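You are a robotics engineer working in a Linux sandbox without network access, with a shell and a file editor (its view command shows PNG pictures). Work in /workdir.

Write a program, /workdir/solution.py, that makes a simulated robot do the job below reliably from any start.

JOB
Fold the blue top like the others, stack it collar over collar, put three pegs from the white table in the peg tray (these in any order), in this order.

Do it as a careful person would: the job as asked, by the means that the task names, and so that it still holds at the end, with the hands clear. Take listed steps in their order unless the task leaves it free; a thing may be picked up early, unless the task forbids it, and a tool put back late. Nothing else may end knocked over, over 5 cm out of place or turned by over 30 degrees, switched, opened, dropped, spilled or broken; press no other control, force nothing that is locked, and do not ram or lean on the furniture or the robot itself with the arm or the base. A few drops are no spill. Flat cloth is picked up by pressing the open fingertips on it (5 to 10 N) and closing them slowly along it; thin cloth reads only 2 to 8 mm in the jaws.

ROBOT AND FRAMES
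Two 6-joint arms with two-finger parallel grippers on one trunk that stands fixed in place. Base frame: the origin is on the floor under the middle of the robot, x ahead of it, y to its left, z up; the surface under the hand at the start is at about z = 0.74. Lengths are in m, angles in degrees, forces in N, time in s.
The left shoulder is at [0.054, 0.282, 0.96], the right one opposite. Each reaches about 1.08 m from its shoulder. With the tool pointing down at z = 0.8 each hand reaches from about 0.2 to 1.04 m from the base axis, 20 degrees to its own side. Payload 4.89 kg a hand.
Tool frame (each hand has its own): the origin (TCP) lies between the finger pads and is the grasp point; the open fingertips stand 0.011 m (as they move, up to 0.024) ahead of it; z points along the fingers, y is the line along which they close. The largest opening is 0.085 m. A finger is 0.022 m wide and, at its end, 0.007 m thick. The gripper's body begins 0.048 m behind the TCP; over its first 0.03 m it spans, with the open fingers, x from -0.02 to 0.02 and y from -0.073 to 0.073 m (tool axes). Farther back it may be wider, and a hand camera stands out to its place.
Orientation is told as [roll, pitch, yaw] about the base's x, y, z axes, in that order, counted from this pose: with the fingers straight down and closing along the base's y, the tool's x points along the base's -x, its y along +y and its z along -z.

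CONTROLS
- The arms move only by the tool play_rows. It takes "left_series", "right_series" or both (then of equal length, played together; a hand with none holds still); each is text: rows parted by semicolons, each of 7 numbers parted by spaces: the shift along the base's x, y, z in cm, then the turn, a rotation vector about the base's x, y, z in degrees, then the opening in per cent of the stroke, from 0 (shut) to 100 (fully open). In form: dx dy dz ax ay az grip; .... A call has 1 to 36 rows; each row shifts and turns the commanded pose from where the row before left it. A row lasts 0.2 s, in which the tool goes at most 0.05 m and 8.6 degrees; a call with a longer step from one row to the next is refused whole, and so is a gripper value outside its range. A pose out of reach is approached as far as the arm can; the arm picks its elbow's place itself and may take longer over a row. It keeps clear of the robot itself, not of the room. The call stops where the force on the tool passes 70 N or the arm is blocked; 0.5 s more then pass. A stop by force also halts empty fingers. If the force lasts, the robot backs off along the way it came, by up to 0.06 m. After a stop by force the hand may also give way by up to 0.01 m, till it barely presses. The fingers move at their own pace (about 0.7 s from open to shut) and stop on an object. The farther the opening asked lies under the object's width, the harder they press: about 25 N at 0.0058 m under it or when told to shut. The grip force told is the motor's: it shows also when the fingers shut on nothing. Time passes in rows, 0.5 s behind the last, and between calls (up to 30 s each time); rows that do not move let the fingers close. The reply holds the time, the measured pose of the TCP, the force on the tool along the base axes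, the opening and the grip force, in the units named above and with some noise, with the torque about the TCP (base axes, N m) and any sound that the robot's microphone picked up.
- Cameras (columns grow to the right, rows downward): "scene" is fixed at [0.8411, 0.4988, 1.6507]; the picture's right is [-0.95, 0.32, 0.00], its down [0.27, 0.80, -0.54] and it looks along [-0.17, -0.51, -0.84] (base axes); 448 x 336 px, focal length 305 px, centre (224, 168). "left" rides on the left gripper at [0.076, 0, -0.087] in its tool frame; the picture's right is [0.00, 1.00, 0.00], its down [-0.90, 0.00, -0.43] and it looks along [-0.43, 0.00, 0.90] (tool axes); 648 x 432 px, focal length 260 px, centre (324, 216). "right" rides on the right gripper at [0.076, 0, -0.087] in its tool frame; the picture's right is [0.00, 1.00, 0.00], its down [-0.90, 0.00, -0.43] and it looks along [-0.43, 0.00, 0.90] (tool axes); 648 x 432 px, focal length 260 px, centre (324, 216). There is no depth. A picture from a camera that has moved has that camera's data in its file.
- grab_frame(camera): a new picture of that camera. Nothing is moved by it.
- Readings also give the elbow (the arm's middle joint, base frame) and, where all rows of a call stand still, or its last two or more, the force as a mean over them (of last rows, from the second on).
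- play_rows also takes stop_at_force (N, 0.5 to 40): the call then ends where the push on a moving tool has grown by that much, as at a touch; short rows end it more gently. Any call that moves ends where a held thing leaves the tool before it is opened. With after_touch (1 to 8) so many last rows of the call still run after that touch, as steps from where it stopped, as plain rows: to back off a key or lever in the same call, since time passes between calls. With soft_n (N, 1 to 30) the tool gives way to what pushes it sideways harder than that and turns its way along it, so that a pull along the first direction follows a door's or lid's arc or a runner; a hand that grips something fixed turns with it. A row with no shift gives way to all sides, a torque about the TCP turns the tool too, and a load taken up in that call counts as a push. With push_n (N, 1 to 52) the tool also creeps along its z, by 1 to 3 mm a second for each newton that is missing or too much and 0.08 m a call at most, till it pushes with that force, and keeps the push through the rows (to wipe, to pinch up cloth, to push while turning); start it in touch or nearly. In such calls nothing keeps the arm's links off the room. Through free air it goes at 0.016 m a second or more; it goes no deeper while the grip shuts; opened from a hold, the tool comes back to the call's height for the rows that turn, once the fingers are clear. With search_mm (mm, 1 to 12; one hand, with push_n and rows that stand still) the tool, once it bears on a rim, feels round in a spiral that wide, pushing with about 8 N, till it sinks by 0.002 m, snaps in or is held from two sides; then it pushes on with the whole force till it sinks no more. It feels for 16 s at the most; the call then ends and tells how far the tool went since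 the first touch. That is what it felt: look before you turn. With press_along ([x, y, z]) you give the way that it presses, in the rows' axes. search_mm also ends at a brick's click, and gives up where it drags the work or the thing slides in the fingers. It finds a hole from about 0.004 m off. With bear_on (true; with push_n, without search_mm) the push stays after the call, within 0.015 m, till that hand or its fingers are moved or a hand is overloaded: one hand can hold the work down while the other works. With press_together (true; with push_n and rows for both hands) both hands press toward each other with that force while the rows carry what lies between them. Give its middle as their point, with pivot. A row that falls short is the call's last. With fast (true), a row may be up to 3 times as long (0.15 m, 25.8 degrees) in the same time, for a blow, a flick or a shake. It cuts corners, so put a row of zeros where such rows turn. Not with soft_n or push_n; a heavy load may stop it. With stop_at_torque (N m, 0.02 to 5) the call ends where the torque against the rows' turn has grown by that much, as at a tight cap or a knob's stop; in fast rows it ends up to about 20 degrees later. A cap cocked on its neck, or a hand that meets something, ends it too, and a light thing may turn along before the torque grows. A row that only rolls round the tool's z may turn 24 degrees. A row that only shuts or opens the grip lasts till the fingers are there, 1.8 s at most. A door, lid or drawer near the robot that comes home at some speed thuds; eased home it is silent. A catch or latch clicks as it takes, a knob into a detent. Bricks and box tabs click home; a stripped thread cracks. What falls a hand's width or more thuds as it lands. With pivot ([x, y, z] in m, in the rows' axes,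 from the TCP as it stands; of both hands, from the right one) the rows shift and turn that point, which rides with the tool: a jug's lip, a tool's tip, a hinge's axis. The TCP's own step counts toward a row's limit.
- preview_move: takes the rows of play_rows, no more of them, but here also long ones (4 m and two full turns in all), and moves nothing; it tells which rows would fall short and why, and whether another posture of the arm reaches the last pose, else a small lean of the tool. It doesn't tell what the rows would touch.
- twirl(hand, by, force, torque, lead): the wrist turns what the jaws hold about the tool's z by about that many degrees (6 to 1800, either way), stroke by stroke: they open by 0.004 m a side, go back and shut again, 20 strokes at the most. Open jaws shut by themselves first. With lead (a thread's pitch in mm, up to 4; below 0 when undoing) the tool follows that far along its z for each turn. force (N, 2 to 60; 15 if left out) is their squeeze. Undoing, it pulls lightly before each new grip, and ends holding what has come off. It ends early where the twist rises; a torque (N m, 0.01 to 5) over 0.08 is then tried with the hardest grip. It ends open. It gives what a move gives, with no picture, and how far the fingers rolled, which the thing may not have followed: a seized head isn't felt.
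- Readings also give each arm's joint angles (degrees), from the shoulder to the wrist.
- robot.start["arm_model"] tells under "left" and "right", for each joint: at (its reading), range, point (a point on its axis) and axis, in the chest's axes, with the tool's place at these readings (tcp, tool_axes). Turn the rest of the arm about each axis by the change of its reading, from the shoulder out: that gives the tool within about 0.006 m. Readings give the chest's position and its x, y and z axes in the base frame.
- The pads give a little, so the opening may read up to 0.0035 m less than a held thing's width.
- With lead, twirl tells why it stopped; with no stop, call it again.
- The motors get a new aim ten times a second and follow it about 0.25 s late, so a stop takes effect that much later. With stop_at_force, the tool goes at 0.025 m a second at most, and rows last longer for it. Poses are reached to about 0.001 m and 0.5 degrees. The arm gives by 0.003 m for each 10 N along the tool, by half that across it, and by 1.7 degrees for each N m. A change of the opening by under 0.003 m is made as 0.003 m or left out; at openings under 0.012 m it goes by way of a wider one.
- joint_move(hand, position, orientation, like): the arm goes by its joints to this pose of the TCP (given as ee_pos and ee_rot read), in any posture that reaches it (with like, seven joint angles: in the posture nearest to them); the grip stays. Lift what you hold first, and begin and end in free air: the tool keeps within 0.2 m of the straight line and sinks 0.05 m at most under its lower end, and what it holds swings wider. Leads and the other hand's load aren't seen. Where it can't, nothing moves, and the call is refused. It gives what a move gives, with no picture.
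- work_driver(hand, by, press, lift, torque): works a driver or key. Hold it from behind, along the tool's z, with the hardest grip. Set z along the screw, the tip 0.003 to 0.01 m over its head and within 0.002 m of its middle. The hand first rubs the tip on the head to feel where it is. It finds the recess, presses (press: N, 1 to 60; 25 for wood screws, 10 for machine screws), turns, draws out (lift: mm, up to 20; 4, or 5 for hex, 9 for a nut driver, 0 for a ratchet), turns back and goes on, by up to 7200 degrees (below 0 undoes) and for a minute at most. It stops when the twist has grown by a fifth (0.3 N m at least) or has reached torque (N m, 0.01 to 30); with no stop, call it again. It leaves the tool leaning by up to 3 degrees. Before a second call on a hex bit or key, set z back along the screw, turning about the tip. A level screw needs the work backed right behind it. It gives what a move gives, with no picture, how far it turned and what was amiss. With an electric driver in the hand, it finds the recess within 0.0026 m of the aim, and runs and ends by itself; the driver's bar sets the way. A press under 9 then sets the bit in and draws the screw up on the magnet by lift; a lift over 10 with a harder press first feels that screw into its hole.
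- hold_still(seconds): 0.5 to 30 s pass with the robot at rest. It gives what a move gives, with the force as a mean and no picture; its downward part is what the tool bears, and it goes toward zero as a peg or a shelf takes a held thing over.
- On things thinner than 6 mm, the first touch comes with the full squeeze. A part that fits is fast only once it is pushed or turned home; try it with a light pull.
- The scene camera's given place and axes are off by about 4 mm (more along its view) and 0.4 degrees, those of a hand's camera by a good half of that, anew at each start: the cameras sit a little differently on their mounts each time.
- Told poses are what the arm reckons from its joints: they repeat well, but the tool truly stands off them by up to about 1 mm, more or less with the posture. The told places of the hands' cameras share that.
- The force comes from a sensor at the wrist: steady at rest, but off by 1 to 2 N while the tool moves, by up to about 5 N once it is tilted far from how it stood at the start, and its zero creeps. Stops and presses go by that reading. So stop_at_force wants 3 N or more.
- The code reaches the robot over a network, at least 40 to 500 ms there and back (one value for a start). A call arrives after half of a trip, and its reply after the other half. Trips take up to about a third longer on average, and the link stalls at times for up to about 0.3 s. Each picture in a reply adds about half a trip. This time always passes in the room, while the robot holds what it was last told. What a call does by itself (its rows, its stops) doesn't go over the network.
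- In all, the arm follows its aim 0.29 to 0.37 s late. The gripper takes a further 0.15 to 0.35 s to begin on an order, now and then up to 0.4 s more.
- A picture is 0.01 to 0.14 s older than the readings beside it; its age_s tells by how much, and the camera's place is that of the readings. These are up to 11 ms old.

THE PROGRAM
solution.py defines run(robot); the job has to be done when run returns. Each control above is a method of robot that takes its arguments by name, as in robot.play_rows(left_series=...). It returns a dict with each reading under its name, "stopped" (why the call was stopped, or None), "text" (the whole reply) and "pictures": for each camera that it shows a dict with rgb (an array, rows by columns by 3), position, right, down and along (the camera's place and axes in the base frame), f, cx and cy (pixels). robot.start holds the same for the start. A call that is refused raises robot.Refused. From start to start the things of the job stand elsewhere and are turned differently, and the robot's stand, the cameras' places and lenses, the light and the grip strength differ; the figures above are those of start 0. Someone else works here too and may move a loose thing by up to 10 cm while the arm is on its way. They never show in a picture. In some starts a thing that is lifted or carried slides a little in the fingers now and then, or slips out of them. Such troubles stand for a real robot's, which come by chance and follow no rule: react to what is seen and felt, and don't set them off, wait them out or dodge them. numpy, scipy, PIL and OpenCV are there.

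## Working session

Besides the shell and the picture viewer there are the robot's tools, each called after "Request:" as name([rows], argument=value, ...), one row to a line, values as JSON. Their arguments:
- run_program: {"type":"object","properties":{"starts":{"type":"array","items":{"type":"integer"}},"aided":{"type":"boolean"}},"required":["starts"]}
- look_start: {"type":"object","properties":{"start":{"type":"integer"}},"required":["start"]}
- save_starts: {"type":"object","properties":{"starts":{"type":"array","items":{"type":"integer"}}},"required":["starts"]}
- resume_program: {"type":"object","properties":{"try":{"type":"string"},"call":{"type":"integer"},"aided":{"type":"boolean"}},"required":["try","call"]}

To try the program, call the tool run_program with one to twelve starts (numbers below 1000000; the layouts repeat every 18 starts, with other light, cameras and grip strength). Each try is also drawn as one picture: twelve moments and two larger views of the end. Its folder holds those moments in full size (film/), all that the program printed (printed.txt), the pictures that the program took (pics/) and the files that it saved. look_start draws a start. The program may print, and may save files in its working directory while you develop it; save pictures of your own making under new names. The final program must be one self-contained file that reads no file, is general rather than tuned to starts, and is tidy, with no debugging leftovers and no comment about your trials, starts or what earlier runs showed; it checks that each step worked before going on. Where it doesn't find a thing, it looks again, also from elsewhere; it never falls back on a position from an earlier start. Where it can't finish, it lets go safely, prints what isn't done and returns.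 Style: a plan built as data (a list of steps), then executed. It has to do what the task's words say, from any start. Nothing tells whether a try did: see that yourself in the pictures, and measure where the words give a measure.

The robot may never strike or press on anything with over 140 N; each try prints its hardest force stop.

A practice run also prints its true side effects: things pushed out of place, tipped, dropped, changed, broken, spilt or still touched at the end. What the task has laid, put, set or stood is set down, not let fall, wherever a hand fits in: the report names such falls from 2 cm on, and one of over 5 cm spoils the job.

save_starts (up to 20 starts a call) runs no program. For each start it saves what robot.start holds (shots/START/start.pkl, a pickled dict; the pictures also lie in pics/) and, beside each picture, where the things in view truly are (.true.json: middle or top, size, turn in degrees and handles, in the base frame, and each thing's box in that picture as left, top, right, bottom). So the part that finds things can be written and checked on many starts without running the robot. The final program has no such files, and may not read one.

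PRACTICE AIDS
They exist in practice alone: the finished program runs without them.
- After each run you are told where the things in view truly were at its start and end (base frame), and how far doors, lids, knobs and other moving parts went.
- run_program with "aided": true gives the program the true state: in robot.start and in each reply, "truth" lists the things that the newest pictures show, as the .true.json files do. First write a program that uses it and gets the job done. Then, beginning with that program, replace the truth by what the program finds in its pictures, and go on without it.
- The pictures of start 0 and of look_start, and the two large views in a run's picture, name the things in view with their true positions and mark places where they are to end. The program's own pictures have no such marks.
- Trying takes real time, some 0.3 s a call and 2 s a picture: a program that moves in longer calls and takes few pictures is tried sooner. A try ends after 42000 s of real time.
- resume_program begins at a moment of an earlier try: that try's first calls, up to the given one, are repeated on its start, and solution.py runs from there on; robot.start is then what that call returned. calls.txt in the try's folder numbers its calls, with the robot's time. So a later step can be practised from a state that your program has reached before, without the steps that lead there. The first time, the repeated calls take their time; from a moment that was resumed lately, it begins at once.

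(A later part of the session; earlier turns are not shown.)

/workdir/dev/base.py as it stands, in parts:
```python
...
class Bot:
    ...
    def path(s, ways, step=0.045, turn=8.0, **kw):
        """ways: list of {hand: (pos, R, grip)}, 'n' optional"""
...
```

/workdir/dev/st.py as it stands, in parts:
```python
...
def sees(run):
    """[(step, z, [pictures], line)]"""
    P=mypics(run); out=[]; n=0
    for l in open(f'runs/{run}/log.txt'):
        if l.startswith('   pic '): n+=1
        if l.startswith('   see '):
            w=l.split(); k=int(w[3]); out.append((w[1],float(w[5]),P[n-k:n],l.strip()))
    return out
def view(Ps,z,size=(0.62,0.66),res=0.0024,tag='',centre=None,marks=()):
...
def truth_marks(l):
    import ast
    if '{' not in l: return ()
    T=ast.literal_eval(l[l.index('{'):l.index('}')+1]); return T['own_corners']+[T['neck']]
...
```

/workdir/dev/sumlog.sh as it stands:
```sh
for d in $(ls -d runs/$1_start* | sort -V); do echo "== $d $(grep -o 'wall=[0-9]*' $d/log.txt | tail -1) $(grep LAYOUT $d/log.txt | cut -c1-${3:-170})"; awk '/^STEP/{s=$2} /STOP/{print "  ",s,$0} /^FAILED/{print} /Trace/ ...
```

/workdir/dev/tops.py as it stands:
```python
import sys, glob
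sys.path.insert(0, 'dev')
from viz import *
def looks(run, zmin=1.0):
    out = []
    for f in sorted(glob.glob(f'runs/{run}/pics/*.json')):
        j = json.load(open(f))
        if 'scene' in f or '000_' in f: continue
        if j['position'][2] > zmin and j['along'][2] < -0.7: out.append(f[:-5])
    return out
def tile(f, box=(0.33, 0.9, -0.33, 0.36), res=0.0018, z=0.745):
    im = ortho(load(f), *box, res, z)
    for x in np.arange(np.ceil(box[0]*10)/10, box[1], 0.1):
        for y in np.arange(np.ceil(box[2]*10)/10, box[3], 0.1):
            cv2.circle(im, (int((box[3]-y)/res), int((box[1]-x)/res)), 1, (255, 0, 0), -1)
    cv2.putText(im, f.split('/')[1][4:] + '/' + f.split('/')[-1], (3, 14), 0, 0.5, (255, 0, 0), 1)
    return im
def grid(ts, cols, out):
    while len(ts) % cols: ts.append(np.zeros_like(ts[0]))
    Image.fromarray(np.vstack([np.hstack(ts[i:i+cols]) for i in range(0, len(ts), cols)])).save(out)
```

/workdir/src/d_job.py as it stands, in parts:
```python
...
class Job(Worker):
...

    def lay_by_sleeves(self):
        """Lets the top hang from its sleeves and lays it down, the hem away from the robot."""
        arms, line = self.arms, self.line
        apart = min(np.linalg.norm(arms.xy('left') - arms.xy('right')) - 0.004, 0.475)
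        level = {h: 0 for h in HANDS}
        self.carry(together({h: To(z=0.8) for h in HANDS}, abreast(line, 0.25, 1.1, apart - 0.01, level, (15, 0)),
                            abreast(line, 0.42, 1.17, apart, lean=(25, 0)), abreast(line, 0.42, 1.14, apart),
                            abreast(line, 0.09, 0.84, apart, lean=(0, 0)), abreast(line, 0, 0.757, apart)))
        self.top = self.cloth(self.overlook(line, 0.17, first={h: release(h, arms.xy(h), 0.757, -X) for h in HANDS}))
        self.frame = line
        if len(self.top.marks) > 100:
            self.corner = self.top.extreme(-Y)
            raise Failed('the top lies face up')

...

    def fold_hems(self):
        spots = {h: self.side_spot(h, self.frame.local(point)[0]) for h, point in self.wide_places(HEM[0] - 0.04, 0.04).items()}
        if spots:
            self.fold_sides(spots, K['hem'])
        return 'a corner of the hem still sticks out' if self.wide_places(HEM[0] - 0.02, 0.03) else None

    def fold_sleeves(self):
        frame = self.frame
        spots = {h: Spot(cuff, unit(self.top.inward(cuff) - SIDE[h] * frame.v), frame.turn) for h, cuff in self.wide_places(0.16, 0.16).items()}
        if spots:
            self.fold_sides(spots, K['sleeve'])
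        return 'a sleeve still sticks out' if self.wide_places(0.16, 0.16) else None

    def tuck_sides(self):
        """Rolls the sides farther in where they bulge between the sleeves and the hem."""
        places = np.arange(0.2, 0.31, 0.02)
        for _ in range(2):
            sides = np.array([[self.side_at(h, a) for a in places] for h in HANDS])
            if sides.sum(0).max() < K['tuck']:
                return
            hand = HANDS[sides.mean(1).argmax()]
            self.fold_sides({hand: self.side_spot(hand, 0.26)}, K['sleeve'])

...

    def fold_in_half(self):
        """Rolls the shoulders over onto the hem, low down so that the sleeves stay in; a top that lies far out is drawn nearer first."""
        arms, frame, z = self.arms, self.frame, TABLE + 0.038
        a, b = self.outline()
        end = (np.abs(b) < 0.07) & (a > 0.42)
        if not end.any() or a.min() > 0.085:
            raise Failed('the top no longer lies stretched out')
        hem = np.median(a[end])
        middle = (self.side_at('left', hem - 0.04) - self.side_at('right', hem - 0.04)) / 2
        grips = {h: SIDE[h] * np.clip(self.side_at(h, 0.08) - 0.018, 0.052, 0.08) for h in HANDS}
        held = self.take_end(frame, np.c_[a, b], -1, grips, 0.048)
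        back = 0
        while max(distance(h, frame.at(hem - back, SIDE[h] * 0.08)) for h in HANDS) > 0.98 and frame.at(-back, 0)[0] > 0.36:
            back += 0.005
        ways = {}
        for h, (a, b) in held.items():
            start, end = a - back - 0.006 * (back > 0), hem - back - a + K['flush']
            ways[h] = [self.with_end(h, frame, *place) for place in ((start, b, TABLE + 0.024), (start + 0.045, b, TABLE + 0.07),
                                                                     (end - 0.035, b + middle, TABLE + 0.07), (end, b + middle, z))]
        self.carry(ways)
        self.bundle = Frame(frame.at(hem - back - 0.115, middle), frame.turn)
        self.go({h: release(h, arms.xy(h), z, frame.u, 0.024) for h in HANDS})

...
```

```bash
cd /workdir; sh dev/sumlog.sh 018 260 70; for d in $(ls -d runs/018_start* | sort -V); do echo "== $d"; grep -E "note|IGNORED|^DONE [a-z_]+ [a-z]" $d/log.txt | sed 's/pile (.*) //' | cut -c1-220; done
```

```text
== runs/018_start252 wall=10931 LAYOUT 0 [0.094, 0.09, 0.21, 0.006, 1, 0.018, 1.4, 0.85, 0.89] edge [0
FAILED park_pegs the fingers missed the peg
== runs/018_start254 wall=10651 LAYOUT 2 [0.094, 0.084, 0.21, 0.006, 1, 0.018, 1.4, 0.85, 0.89] edge [
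 take_opposite_corner mv t=113.2 | l [0.393, 0.503, 0.742, 76, 0, 0.0] w0.0061 STOP stopped in row 30 (left hand): the force on the tool passed its limit at 70 N (the readings are from after the stop); the commanded pose is now the measured one
== runs/018_start255 wall=10904 LAYOUT 3 [0.094, 0.084, 0.21, 0.006, 0, 0.018, 1.4, 0.85, 0.89] edge [
FAILED take_sleeves the second sleeve does not show
 take_sleeves mv t=134.0 | l [0.351, 0.387, 0.75, 0, -1, -1.0] w0.0043 STOP stopped in row 1 (left hand): the force on the tool changed by as much as was asked; the commanded pose now lies on the row's line, as far along as the tool got
FAILED take_sleeves the second sleeve does not show
 lay_by_hem mv t=289.3 | l [0.588, 0.293, 0.863, -62, 0, -0.0] w0.0025 | r [0.602, 0.02, 0.856, 46, -0, 0.0] w0.0025 STOP stopped in row 1 (right hand): the force on the tool changed by as much as was asked; the commanded pose now lies on the row's line, as fa
== runs/018_start257 wall=11272 LAYOUT 5 [0.088, 0.084, 0.21, 0.006, 1, 0.018, 1.4, 0.85, 0.89] edge [
== runs/018_start258 wall=10576 LAYOUT 6 [0.088, 0.09, 0.205, 0.006, 1, 0.018, 1.4, 0.85, 0.89] edge [
 stack mv t=254.6 | l [0.839, 0.453, 0.741, -102, -3, -12.0] w0.0792 | r [0.82, 0.326, 0.756, 58, 20, 32.0] w0.0792 STOP the left hand fell short
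== runs/018_start259 wall=10914 LAYOUT 7 [0.094, 0.09, 0.21, 0.006, 0, 0.018, 1.4, 0.85, 0.89] edge [0
FAILED park_pegs the fingers missed the peg
FAILED take_corner the left hand lost its hold
== runs/018_start261 wall=10659 LAYOUT 9 [0.094, 0.09, 0.21, 0.006, 1, 0.018, 1.4, 0.85, 0.89] edge [0
== runs/018_start262 wall=11279 LAYOUT 10 [0.094, 0.09, 0.205, 0.006, 1, 0.018, 1.4, 0.85, 0.89] edge 
== runs/018_start263 wall=11075 LAYOUT 11 [0.094, 0.09, 0.215, 0.006, 1, 0.018, 1.4, 0.85, 0.89] edge 
FAILED take_sleeves the second sleeve does not show
 take_sleeves mv t=342.7 | l [0.62, 0.249, 0.753, -0, 0, -0.0] w0.0048 STOP stopped in row 1 (left hand): the force on the tool changed by as much as was asked; the commanded pose now lies on the row's line, as far along as the tool got
== runs/018_start265 wall=10772 LAYOUT 13 [0.088, 0.086, 0.21, 0.006, 0, 0.018, 1.4, 0.85, 0.89] edge 
 park_pegs mv t=77.3 | l [0.658, 0.21, 0.829, -70, 0, 0.0] w0.0082 STOP stopped in row 4 (left hand): the held thing left the tool; the commanded pose is now the measured one
== runs/018_start266 wall=11142 LAYOUT 14 [0.088, 0.086, 0.21, 0.006, 2, 0.018, 1.4, 0.85, 0.89] edge 
FAILED take_sleeves the second sleeve does not show
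== runs/018_start268 wall=11085 LAYOUT 16 [0.088, 0.09, 0.21, 0.006, 1, 0.018, 1.4, 0.85, 0.89] edge [
== runs/018_start252
   note bundle ([0.863, -0.012], 3.0) size [0.24, 0.212] fill 0.97 stick 0.004 collar 0.97 [0.088, -0.011] rough 0.025 None
   note bundle ([0.874, -0.497], -6.1) size [0.228, 0.222] fill 0.95 stick 0.005 collar 0.94 [0.088, -0.008] rough 0.025 None
   note edges [0.008, 0.001, 0.005, -0.009, -0.006, -0.01, -0.012, -0.008]
== runs/018_start254
   note bundle ([0.726, 0.404], -13.0) size [0.229, 0.194] fill 0.97 stick 0.005 collar 0.94 [0.094, 0.019] rough 0.046 the folded top is rumpled
DONE check_fold the folded top is rumpled ([0.367, 0.499], -15.9)
IGNORED the folded top is rumpled
   note bundle ([0.54, 0.034], 0.8) size [0.218, 0.2] fill 0.95 stick 0.006 collar 0.85 [0.112, 0.022] rough 0.039 the folded top is rumpled
   note edges [-0.005, -0.004, 0.012, 0.006, 0.002, 0.017, -0.002, 0.003]
DONE square_up the folded top is rumpled ([0.367, 0.499], -15.9)
== runs/018_start255
DONE lay_by_hem the top does not lie flat ([0.312, 0.202], 3.7)
== runs/018_start257
   note bundle ([0.827, 0.103], -0.0) size [0.227, 0.202] fill 0.96 stick 0.006 collar 0.90 [0.103, 0.01] rough 0.037 None
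   note bundle ([0.985, -0.215], -0.0) size [0.202, 0.202] fill 0.95 stick 0.012 collar 0.50 [0.085, 0.031] rough 0.028 the folded top measures 0.202 by 0.202 m
   note edges [0.048, 0.058, -0.025, -0.012, -0.015, -0.017, 0.051, 0.022]
DONE square_up the folded top measures 0.202 by 0.202 m ([0.573, 0.117], -2.8)
== runs/018_start258
   note bundle ([0.739, 0.4], -12.0) size [0.236, 0.202] fill 0.93 stick 0.006 collar 0.97 [0.076, 0.022] rough 0.028 the collar does not show in the middle
DONE check_fold the collar does not show in the middle ([0.368, 0.493], -15.5)
IGNORED the collar does not show in the middle
   note bundle ([0.477, 0.038], 6.0) size [0.216, 0.207] fill 0.95 stick 0.005 collar 0.97 [0.097, 0.016] rough 0.017 None
   note edges [-0.002, -0.007, 0.029, 0.015, -0.004, 0.029, -0.008, -0.011]
   note tug [0.55, -0.036] [0.052, -0.999] 0.029
   note bundle ([0.482, 0.036], 5.7) size [0.218, 0.205] fill 0.96 stick 0.007 collar 0.98 [0.1, -0.008] rough 0.025 None
   note edges [0.002, -0.001, 0.011, 0.011, -0.004, 0.007, -0.005, 0.01]
== runs/018_start259
   note bundle ([0.726, 0.312], -14.0) size [0.239, 0.207] fill 0.97 stick 0.006 collar 0.58 [0.091, 0.016] rough 0.035 the collar does not show in the middle
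DONE check_fold the collar does not show in the middle ([0.349, 0.376], -10.7)
IGNORED the collar does not show in the middle
   note bundle ([0.513, -0.081], -7.5) size [0.225, 0.214] fill 0.93 stick 0.006 collar 0.85 [0.088, -0.02] rough 0.030 None
   note edges [0.015, -0.01, 0.023, 0.006, -0.001, 0.009, -0.02, -0.011]
   note tug [0.596, -0.164] [0.985, -0.171] 0.023
   note bundle ([0.519, -0.078], -2.6) size [0.22, 0.213] fill 0.94 stick 0.008 collar 0.61 [0.088, -0.035] rough 0.038 the collar does not show in the middle
   note edges [0.021, -0.006, 0.011, 0.005, -0.002, 0.015, -0.018, -0.008]
DONE square_up the collar does not show in the middle ([0.349, 0.376], -10.7)
== runs/018_start261
   note bundle ([0.745, 0.223], -22.1) size [0.23, 0.21] fill 0.96 stick 0.008 collar 0.90 [0.094, 0.001] rough 0.027 None
   note bundle ([0.572, -0.098], -4.2) size [0.226, 0.209] fill 0.97 stick 0.007 collar 0.95 [0.109, -0.002] rough 0.022 None
   note edges [0.005, 0.002, -0.008, -0.003, -0.001, -0.001, -0.006, 0.002]
== runs/018_start262
   note bundle ([0.713, 0.378], -20.7) size [0.236, 0.209] fill 0.97 stick 0.005 collar 0.87 [0.082, -0.002] rough 0.027 None
   note bundle ([0.583, 0.048], -17.2) size [0.228, 0.212] fill 0.98 stick 0.005 collar 0.93 [0.091, -0.008] rough 0.020 None
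   note edges [-0.003, -0.005, -0.002, 0.003, -0.004, 0.002, -0.012, 0.002]
== runs/018_start263
   note bundle ([0.858, 0.05], -11.1) size [0.228, 0.209] fill 0.97 stick 0.005 collar 0.94 [0.112, 0.022] rough 0.025 None
   note bundle ([0.877, -0.312], 6.7) size [0.224, 0.208] fill 0.95 stick 0.007 collar 0.96 [0.109, 0.013] rough 0.020 None
   note edges [-0.0, -0.006, 0.01, 0.008, -0.02, -0.008, 0.012, 0.004]
== runs/018_start265
   note bundle ([0.733, 0.337], -16.6) size [0.237, 0.193] fill 0.96 stick 0.004 collar 0.92 [0.088, 0.016] rough 0.026 None
   note bundle ([0.678, 0.018], -6.5) size [0.217, 0.197] fill 0.90 stick 0.007 collar 0.65 [0.094, -0.008] rough 0.024 None
   note edges [0.019, -0.024, 0.038, 0.025, 0.003, 0.032, -0.002, -0.007]
   note tug [0.742, -0.074] [0.953, -0.304] 0.038
   note bundle ([0.685, 0.016], -8.1) size [0.21, 0.194] fill 0.93 stick 0.007 collar 0.76 [0.097, -0.011] rough 0.030 None
   note edges [0.028, -0.012, 0.021, 0.023, 0.003, 0.032, 0.001, -0.009]
   note tug [0.73, -0.08] [-0.304, -0.953] 0.032
   note bundle ([0.685, 0.012], -9.1) size [0.208, 0.199] fill 0.96 stick 0.004 collar 0.82 [0.1, -0.029] rough 0.034 the folded top measures 0.208 by 0.199 m
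   note edges [0.031, -0.008, 0.002, 0.023, -0.001, 0.017, 0.001, -0.009]
DONE square_up the folded top measures 0.208 by 0.199 m ([0.375, 0.431], -15.7)
== runs/018_start266
   note bundle ([0.845, 0.069], -1.7) size [0.229, 0.205] fill 0.96 stick 0.007 collar 0.84 [0.097, -0.032] rough 0.037 the collar does not show in the middle
DONE check_fold the collar does not show in the middle ([0.583, 0.087], -1.4)
IGNORED the collar does not show in the middle
   note bundle ([0.911, -0.244], -21.9) size [0.362, 0.18] fill 0.81 stick 0.012 collar 0.61 [0.121, 0.004] rough 0.050 the folded top measures 0.362 by 0.180 m
   note edges [0.008, -0.12, 0.019, 0.157, 0.018, -0.022, -0.007, 0.049]
DONE square_up the folded top measures 0.362 by 0.180 m ([0.583, 0.087], -1.4)
== runs/018_start268
   note bundle ([0.795, 0.108], -0.0) size [0.235, 0.2] fill 0.95 stick 0.004 collar 0.84 [0.085, -0.008] rough 0.029 None
   note bundle ([0.743, -0.255], 5.8) size [0.227, 0.201] fill 0.96 stick 0.005 collar 0.86 [0.097, 0.004] rough 0.023 None
   note edges [-0.002, 0.005, 0.001, -0.003, 0.0, 0.002, -0.004, 0.015]
```

```bash
cd /workdir; python3 dev/st.py 018 all check_fold,square_up 6 0.0012 0.33,0.33 3
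```

```text
(no output)
```

View /tmp/a.png

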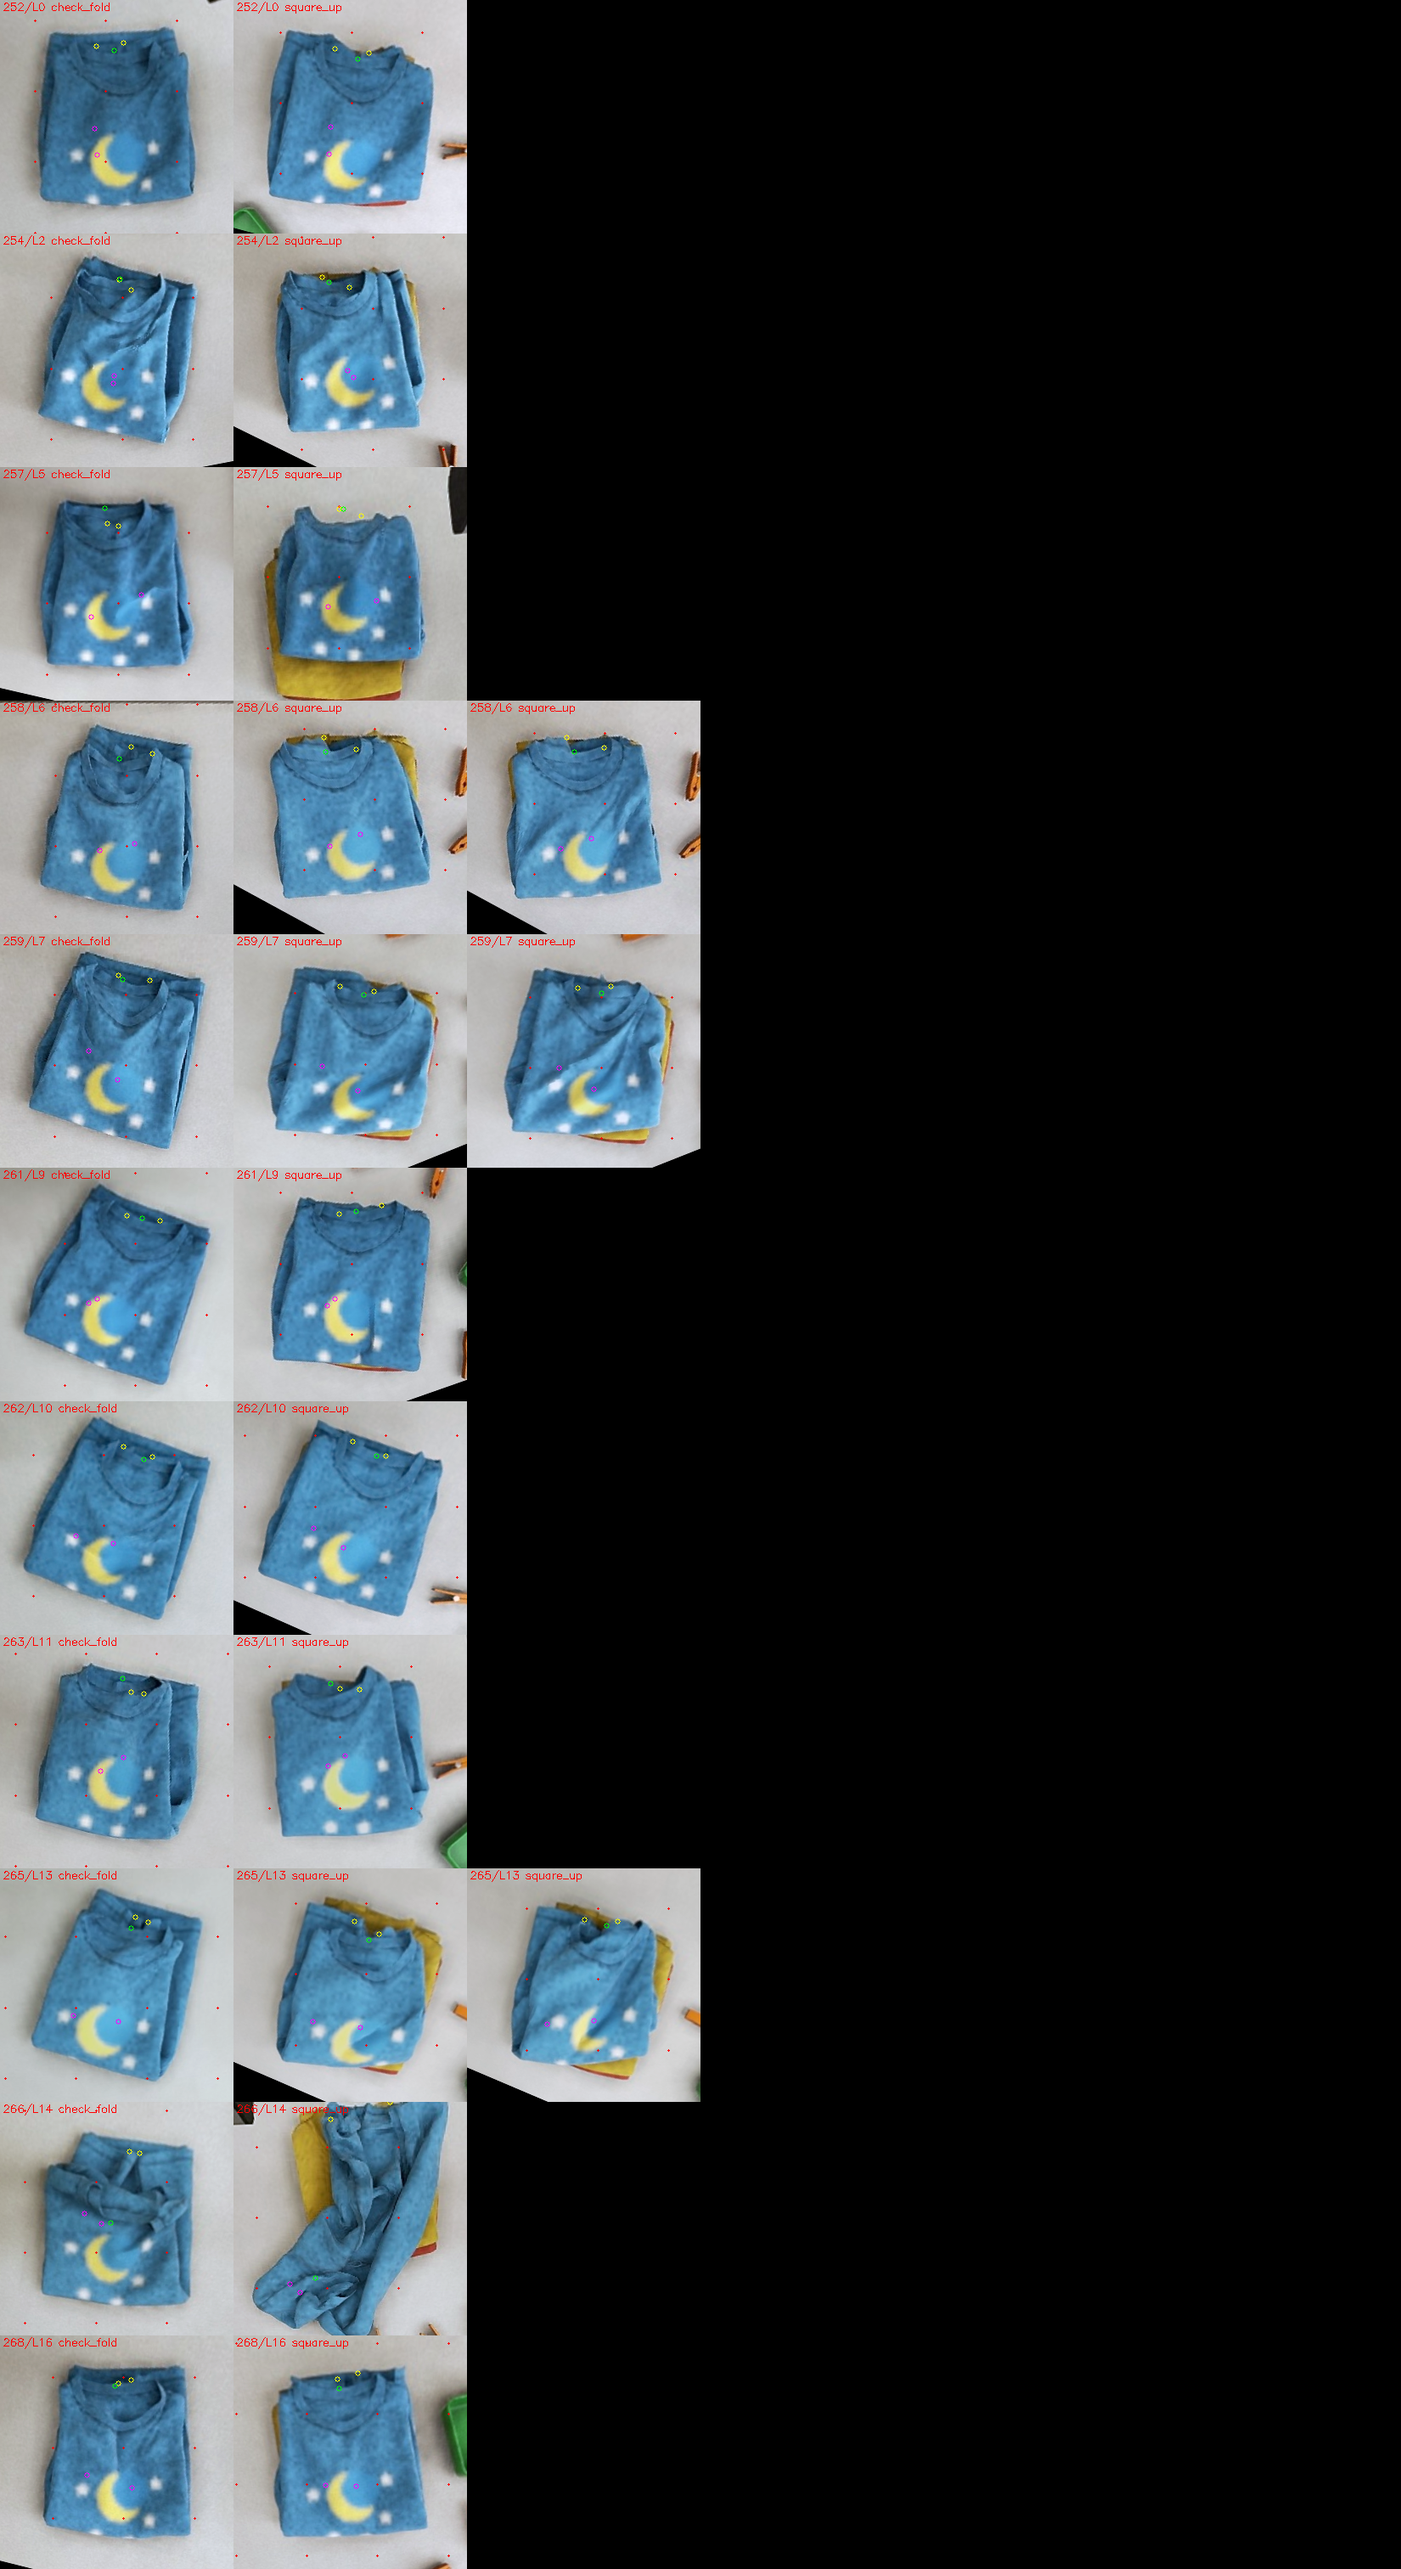

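```bash
cd /workdir; for s in 257 258; do awk '/STEP check_fold/{p=1} /STEP square_up/{if(p)exit} p' runs/018_start$s/log.txt | sed 's/wall=[0-9]*//; s/\.0,/,/g' | cut -c1-420; done; python3 dev/tr.py 018 fold_sleeves,tuck_sides,check_fold,square_up 2>&1 | head -0; for d in $(ls -d runs/018_start* | sort -V); do echo "$d: $(grep -E '^(STEP|FAILED)' $d/log.txt | sed 's/^STEP //; s/^FAILED.*/!/; s/take_corner/C/; s/take_opposite_corner/O/; s/take_sleeves/S/; s/lay_by_sleeves/L/; s/lay_by_hem/H/; s/fold_hems/h/; s/fold_sleeves/s/; s/tuck_sides/t/; s/fold_in_half/F/; s/check_fold/c/; s/square_up/q/' | tr '\n' ' ')"; done
```

```text
STEP check_fold
   mv t=240.2  | l [0.823, 0.11, 1.04, -13, 0, 0.0] F[-0.2, 0.1, 0.3] w0.0852 | r [0.7, -0.31, 1.08, 45, 0, 0.0] F[-0.5, 0.3, 0.9] w0.0852 
   pic 27 left check_fold
   see check_fold n 1 z 0.757 area 0.044 marks 300 whole True {'centre': [0.817, 0.102, 0.754], 'corners': [[0.939, 0.022, 0.752], [0.943, 0.183, 0.751], [0.718, 0.2, 0.756], [0.719, 0.002, 0.753]], 'own_corners': [[0.913, 0.115, 0.749], [0.91, 0.099, 0.754], [0.812, 0.067, 0.748], [0.781, 0.138, 0.752]], 'neck': [0.935, 0.119, 0.753], 'lies_open': 0.26, 'top_z': 0.782} [([0.951, -0.196, 0.771], -88.0), ([0.95, -0.20
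   note bundle ([0.827, 0.103], -0.0) size [0.227, 0.202] fill 0.96 stick 0.006 collar 0.90 [0.103, 0.01] rough 0.037 pile ([0.945, -0.204], 1.1) None
DONE check_fold  ([0.573, 0.117], -2.8)
STEP stack
   mv t=243.6  | r [0.845, -0.213, 1.08, 5, 0, 0.0] F[-0.6, 0.3, 0.8] w0.0852 | l [0.7, 0.3, 1.08, -45, 0, 0.0] F[-0.1, -0.2, 0.0] w0.0852 
   pic 28 right stack
   mv t=248.1  | l [0.907, 0.253, 0.95, -90, 0, 0.0] F[-0.1, 0, -0.2] w0.0852 | r [0.849, -0.063, 0.95, 90, 0, 0.0] F[-0.5, -0.4, 0.2] w0.0852 
   mv t=254.4  | l [0.892, 0.173, 0.756, -90, -0, -12.0] F[-0.5, 0.3, -0.5] w0.0079 | r [0.89, 0.054, 0.759, 80, 5, 29.0] F[-0.2, -0.4, 0.9] w0.0067 
   mv t=257.0  | l [0.751, 0.185, 0.988, -90, -0, -12.0] F[-0.2, -2.4, -1.1] w0.0079 | r [0.747, 0.042, 0.988, 80, 0, 12.0] F[-0.7, 3, -0.1] w0.0067 
   mv t=261.3  | l [0.997, -0.111, 0.833, -89, 41, -29.0] F[0.2, -2, -1.3] w0.0077 | r [0.997, -0.254, 0.833, 81, 10, 12.0] F[-0.4, 2.9, 0.4] w0.0067 
   mv t=264.5  | l [1.018, -0.102, 0.903, -89, 51, -32.0] F[-0.2, 1.1, -1.6] w0.0348 | r [1.057, -0.252, 0.877, 81, 26, 13.0] F[-0.1, -0.3, 0.3] w0.0343 
DONE stack  ([0.573, 0.117], -2.8)
STEP check_fold
   mv t=245.4  | l [0.718, 0.411, 1.04, 11, 0, 0.0] F[-0.1, 0.2, 0.0] w0.0848 | r [0.7, -0.3, 1.08, 45, 0, 0.0] F[0, -0.4, 0.2] w0.0851 
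   pic 26 left check_fold
   see check_fold n 1 z 0.757 area 0.045 marks 306 whole True {'centre': [0.724, 0.406, 0.754], 'corners': [[0.876, 0.452, 0.745], [0.647, 0.521, 0.757], [0.613, 0.319, 0.749], [0.846, 0.305, 0.75]], 'own_corners': [[0.84, 0.394, 0.758], [0.831, 0.364, 0.758], [0.704, 0.389, 0.75], [0.694, 0.438, 0.748]], 'neck': [0.824, 0.41, 0.75], 'lies_open': 0.27, 'top_z': 0.782} []
   note bundle ([0.739, 0.4], -12.0) size [0.236, 0.202] fill 0.93 stick 0.006 collar 0.97 [0.076, 0.022] rough 0.028 pile ([0.488, 0.033], 3.1) the collar does not show in the middle
DONE check_fold the collar does not show in the middle ([0.368, 0.493], -15.5)
IGNORED the collar does not show in the middle
STEP stack
   mv t=249.0  | r [0.488, 0.033, 1.08, 34, 0, 0.0] F[0.4, -0.8, -0.5] w0.0851 | l [0.7, 0.453, 1.08, -45, 0, 0.0] F[-0.1, -0.4, -0.2] w0.0848 
   pic 27 right stack
   mv t=252.0  | l [0.848, 0.53, 0.95, -102, 0, 0.0] F[-0.2, 0, -0.4] w0.0848 | r [0.686, 0.169, 0.95, 78, 0, 0.0] F[-0.1, 0.1, 0.3] w0.0851 
   mv t=254.6  | l [0.839, 0.453, 0.741, -102, -3, -12.0] F[-0.6, 0.5, 1.2] w0.0792 | r [0.82, 0.326, 0.756, 58, 20, 32.0] F[0.3, 0, 0.8] w0.0792 STOP the left hand fell short
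   mv t=256.4  | l [0.839, 0.453, 0.811, -102, -3, -12.0] F[-0.7, 0.5, -0.2] w0.0784 | r [0.82, 0.326, 0.811, 58, 26, 36.0] F[0.9, -0.6, 0.4] w0.0787 
   mv t=261.9  | l [0.796, 0.46, 0.757, -102, -3, -12.0] F[-0.7, 0.7, 1.2] w0.0092 | r [0.781, 0.349, 0.761, 58, 20, 32.0] F[0.4, 0, 0.4] w0.0056 
   mv t=264.5  | l [0.67, 0.499, 0.976, -102, -3, -12.0] F[-0.2, -1, -0.7] w0.0087 | r [0.646, 0.366, 0.976, 58, 12, 22.0] F[0.6, 1.3, -0.3] w0.0048 
   mv t=269.6  | l [0.534, 0.119, 0.807, -87, 1, -12.0] F[-0.6, -0.9, -0.2] w0.0087 | r [0.546, -0.015, 0.807, 73, -1, 12.0] F[-0.3, 1.6, 0.4] w0.0048 
   mv t=272.4  | l [0.574, 0.121, 0.877, -87, 1, -12.0] F[-0.1, 0.5, -0.3] w0.0347 | r [0.586, -0.013, 0.877, 73, -1, 12.0] F[-0.3, -0.5, -0.7] w0.0347 
DONE stack  ([0.368, 0.493], -15.5)
runs/018_start252: survey park_pegs ! park_pegs make_room C O S L H h s t F c stack q C O S L 
runs/018_start254: survey park_pegs make_room C O S L H h s t F c stack q C O S L 
runs/018_start255: survey park_pegs make_room C O S ! C O S ! C O S L H C O S 
runs/018_start257: survey park_pegs make_room C O S L H h s t F c stack q C O S L H h 
runs/018_start258: survey park_pegs make_room C O S L H h s t F c stack q C O S 
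runs/018_start259: survey park_pegs ! park_pegs make_room C ! C O S L H h s t F c stack q C O S L 
runs/018_start261: survey park_pegs make_room C O S L H h s t F c stack q C O S L H 
runs/018_start262: survey park_pegs make_room C O S L H h s t F c stack q C O S L H h 
runs/018_start263: survey park_pegs make_room C O S L H h s t F c stack q C O S ! C O 
runs/018_start265: survey park_pegs ! park_pegs make_room C O S L H h s t F c stack q C O S 
runs/018_start266: survey park_pegs make_room C O S L H h s t F c stack q C O S ! C O 
runs/018_start268: survey park_pegs make_room C O S L H h s t F c stack q C O S L 
```

```bash
cd /workdir; python3 dev/st.py 018 255,263,266 take_,lay_ 7 0.003 0.7,0.8
```

```text
(no output)
```

View /tmp/a.png

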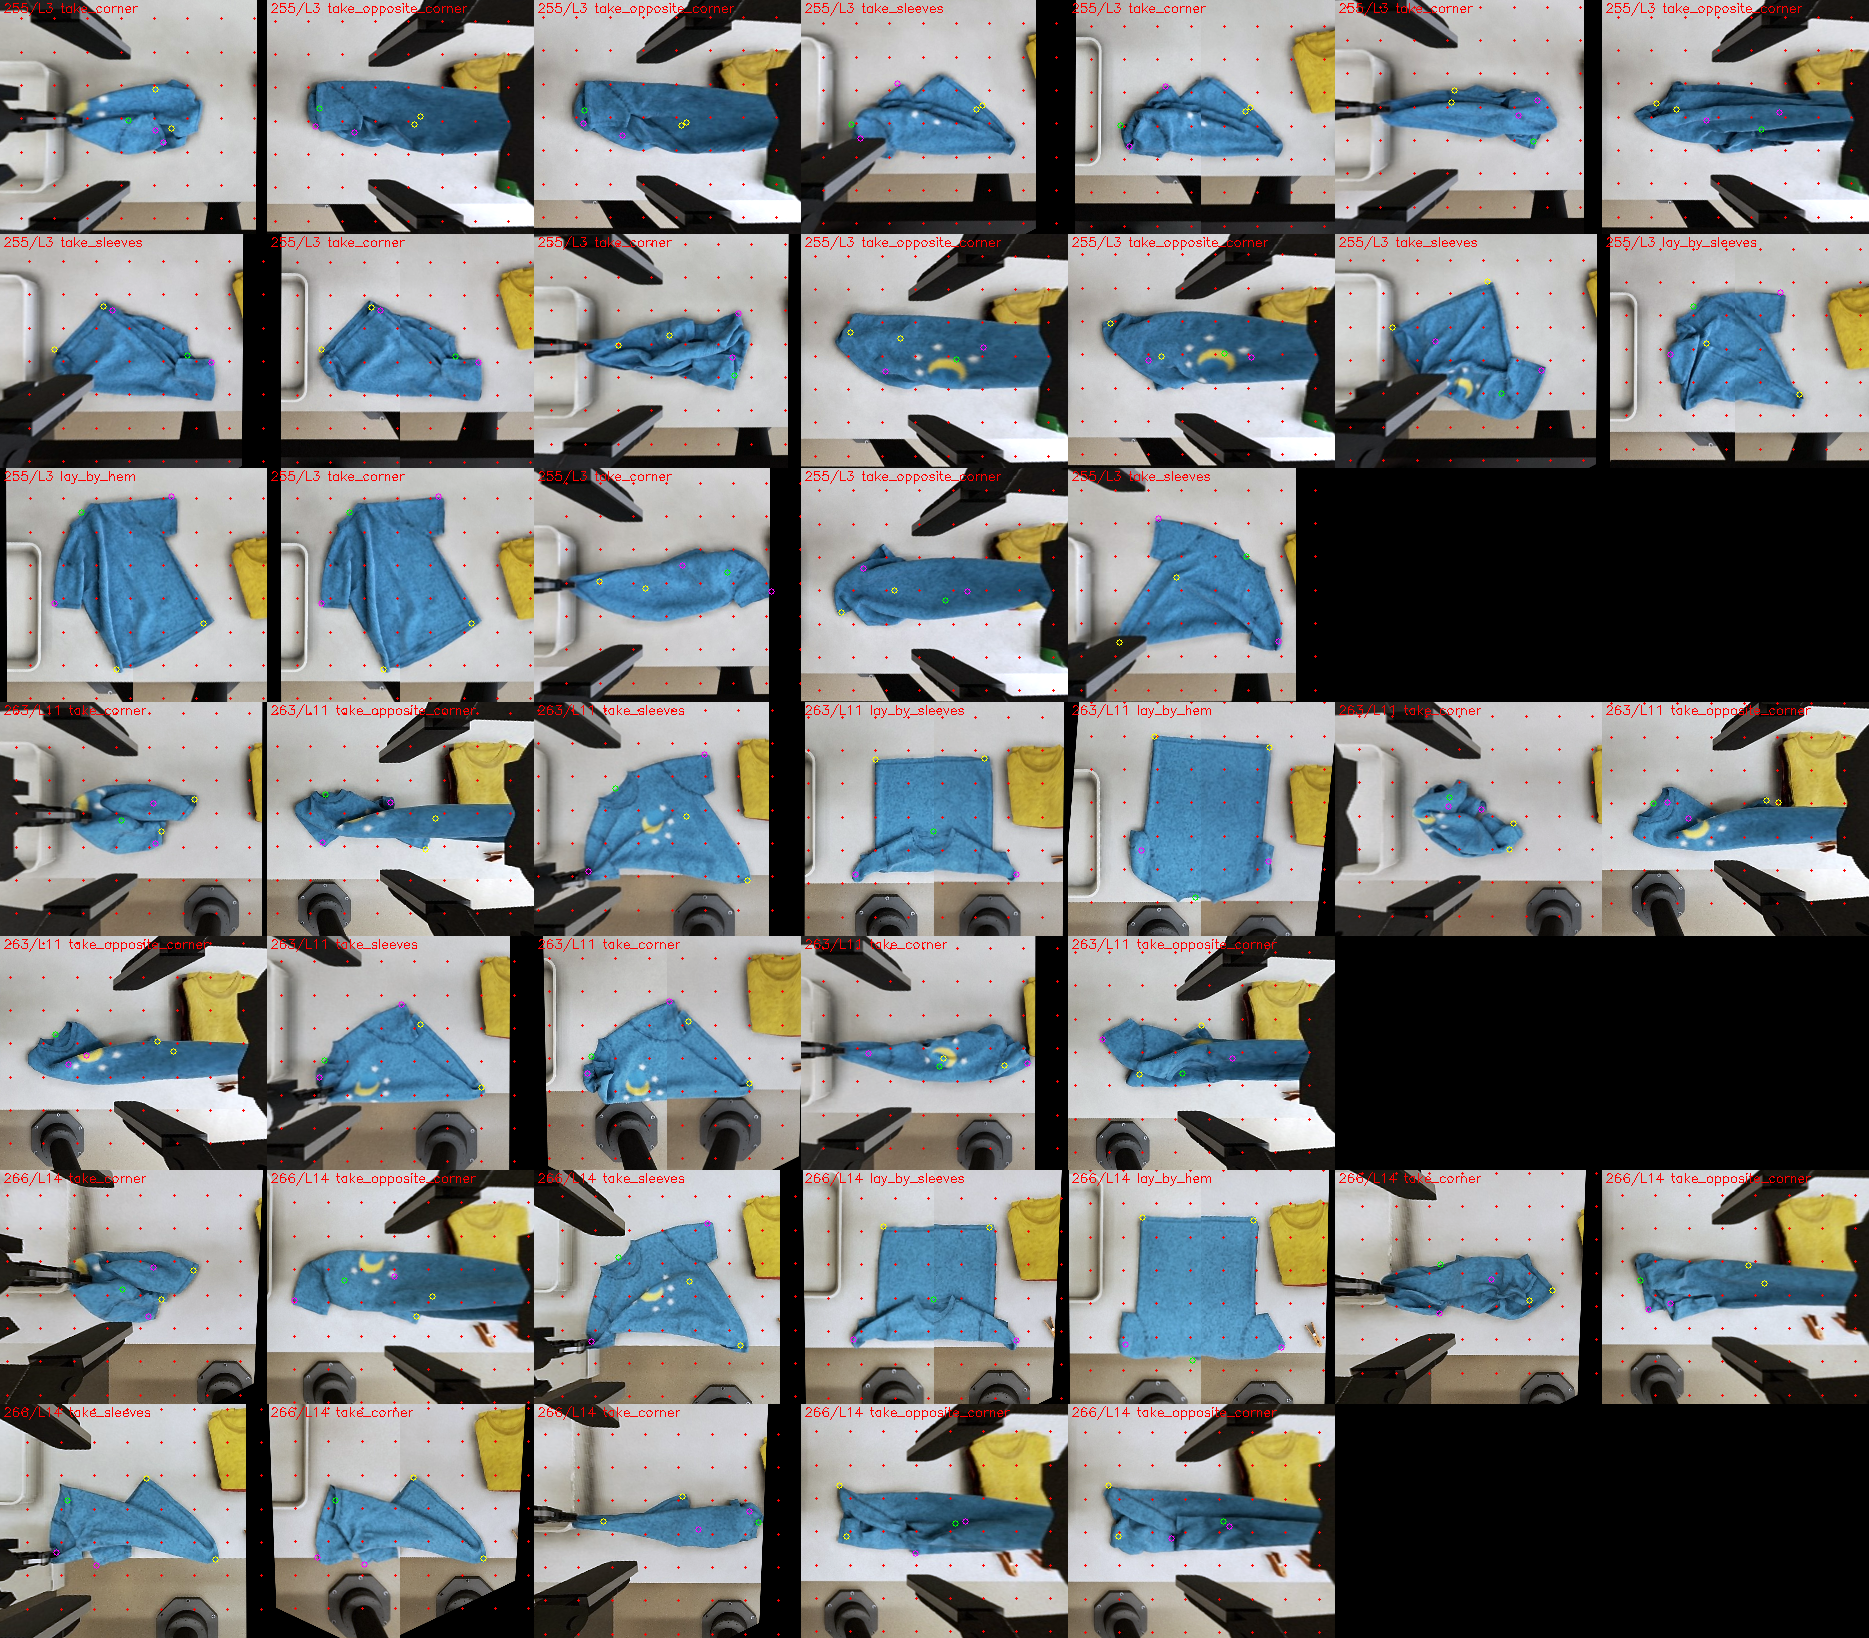

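```bash
cd /workdir; cat > /tmp/rs.py <<'EOF'
import sys; sys.path.insert(0,'/workdir/dev'); sys.path.insert(0,'/workdir')
from st import *
ts=[]
for s in sys.argv[2].split(','):
    L=sees(f'{sys.argv[1]}_start{s}'); i=max(k for k,x in enumerate(L) if x[0]=='square_up')+1
    row=[view(p,z,(0.7,0.8),0.0032,f'{s}/L{int(s)%18} {t}',marks=truth_marks(l)) for t,z,p,l in L[i:]][:7]
    while len(row)%7: row.append(np.zeros_like(row[0]))
    ts+=row
h,w=ts[0].shape[:2]; grid([cv2.resize(t,(w,h)) for t in ts],7,'/tmp/a.png')
EOF
python3 /tmp/rs.py 018 252,254,257,258,259,261,262,265,268
```

```text
(no output)
```

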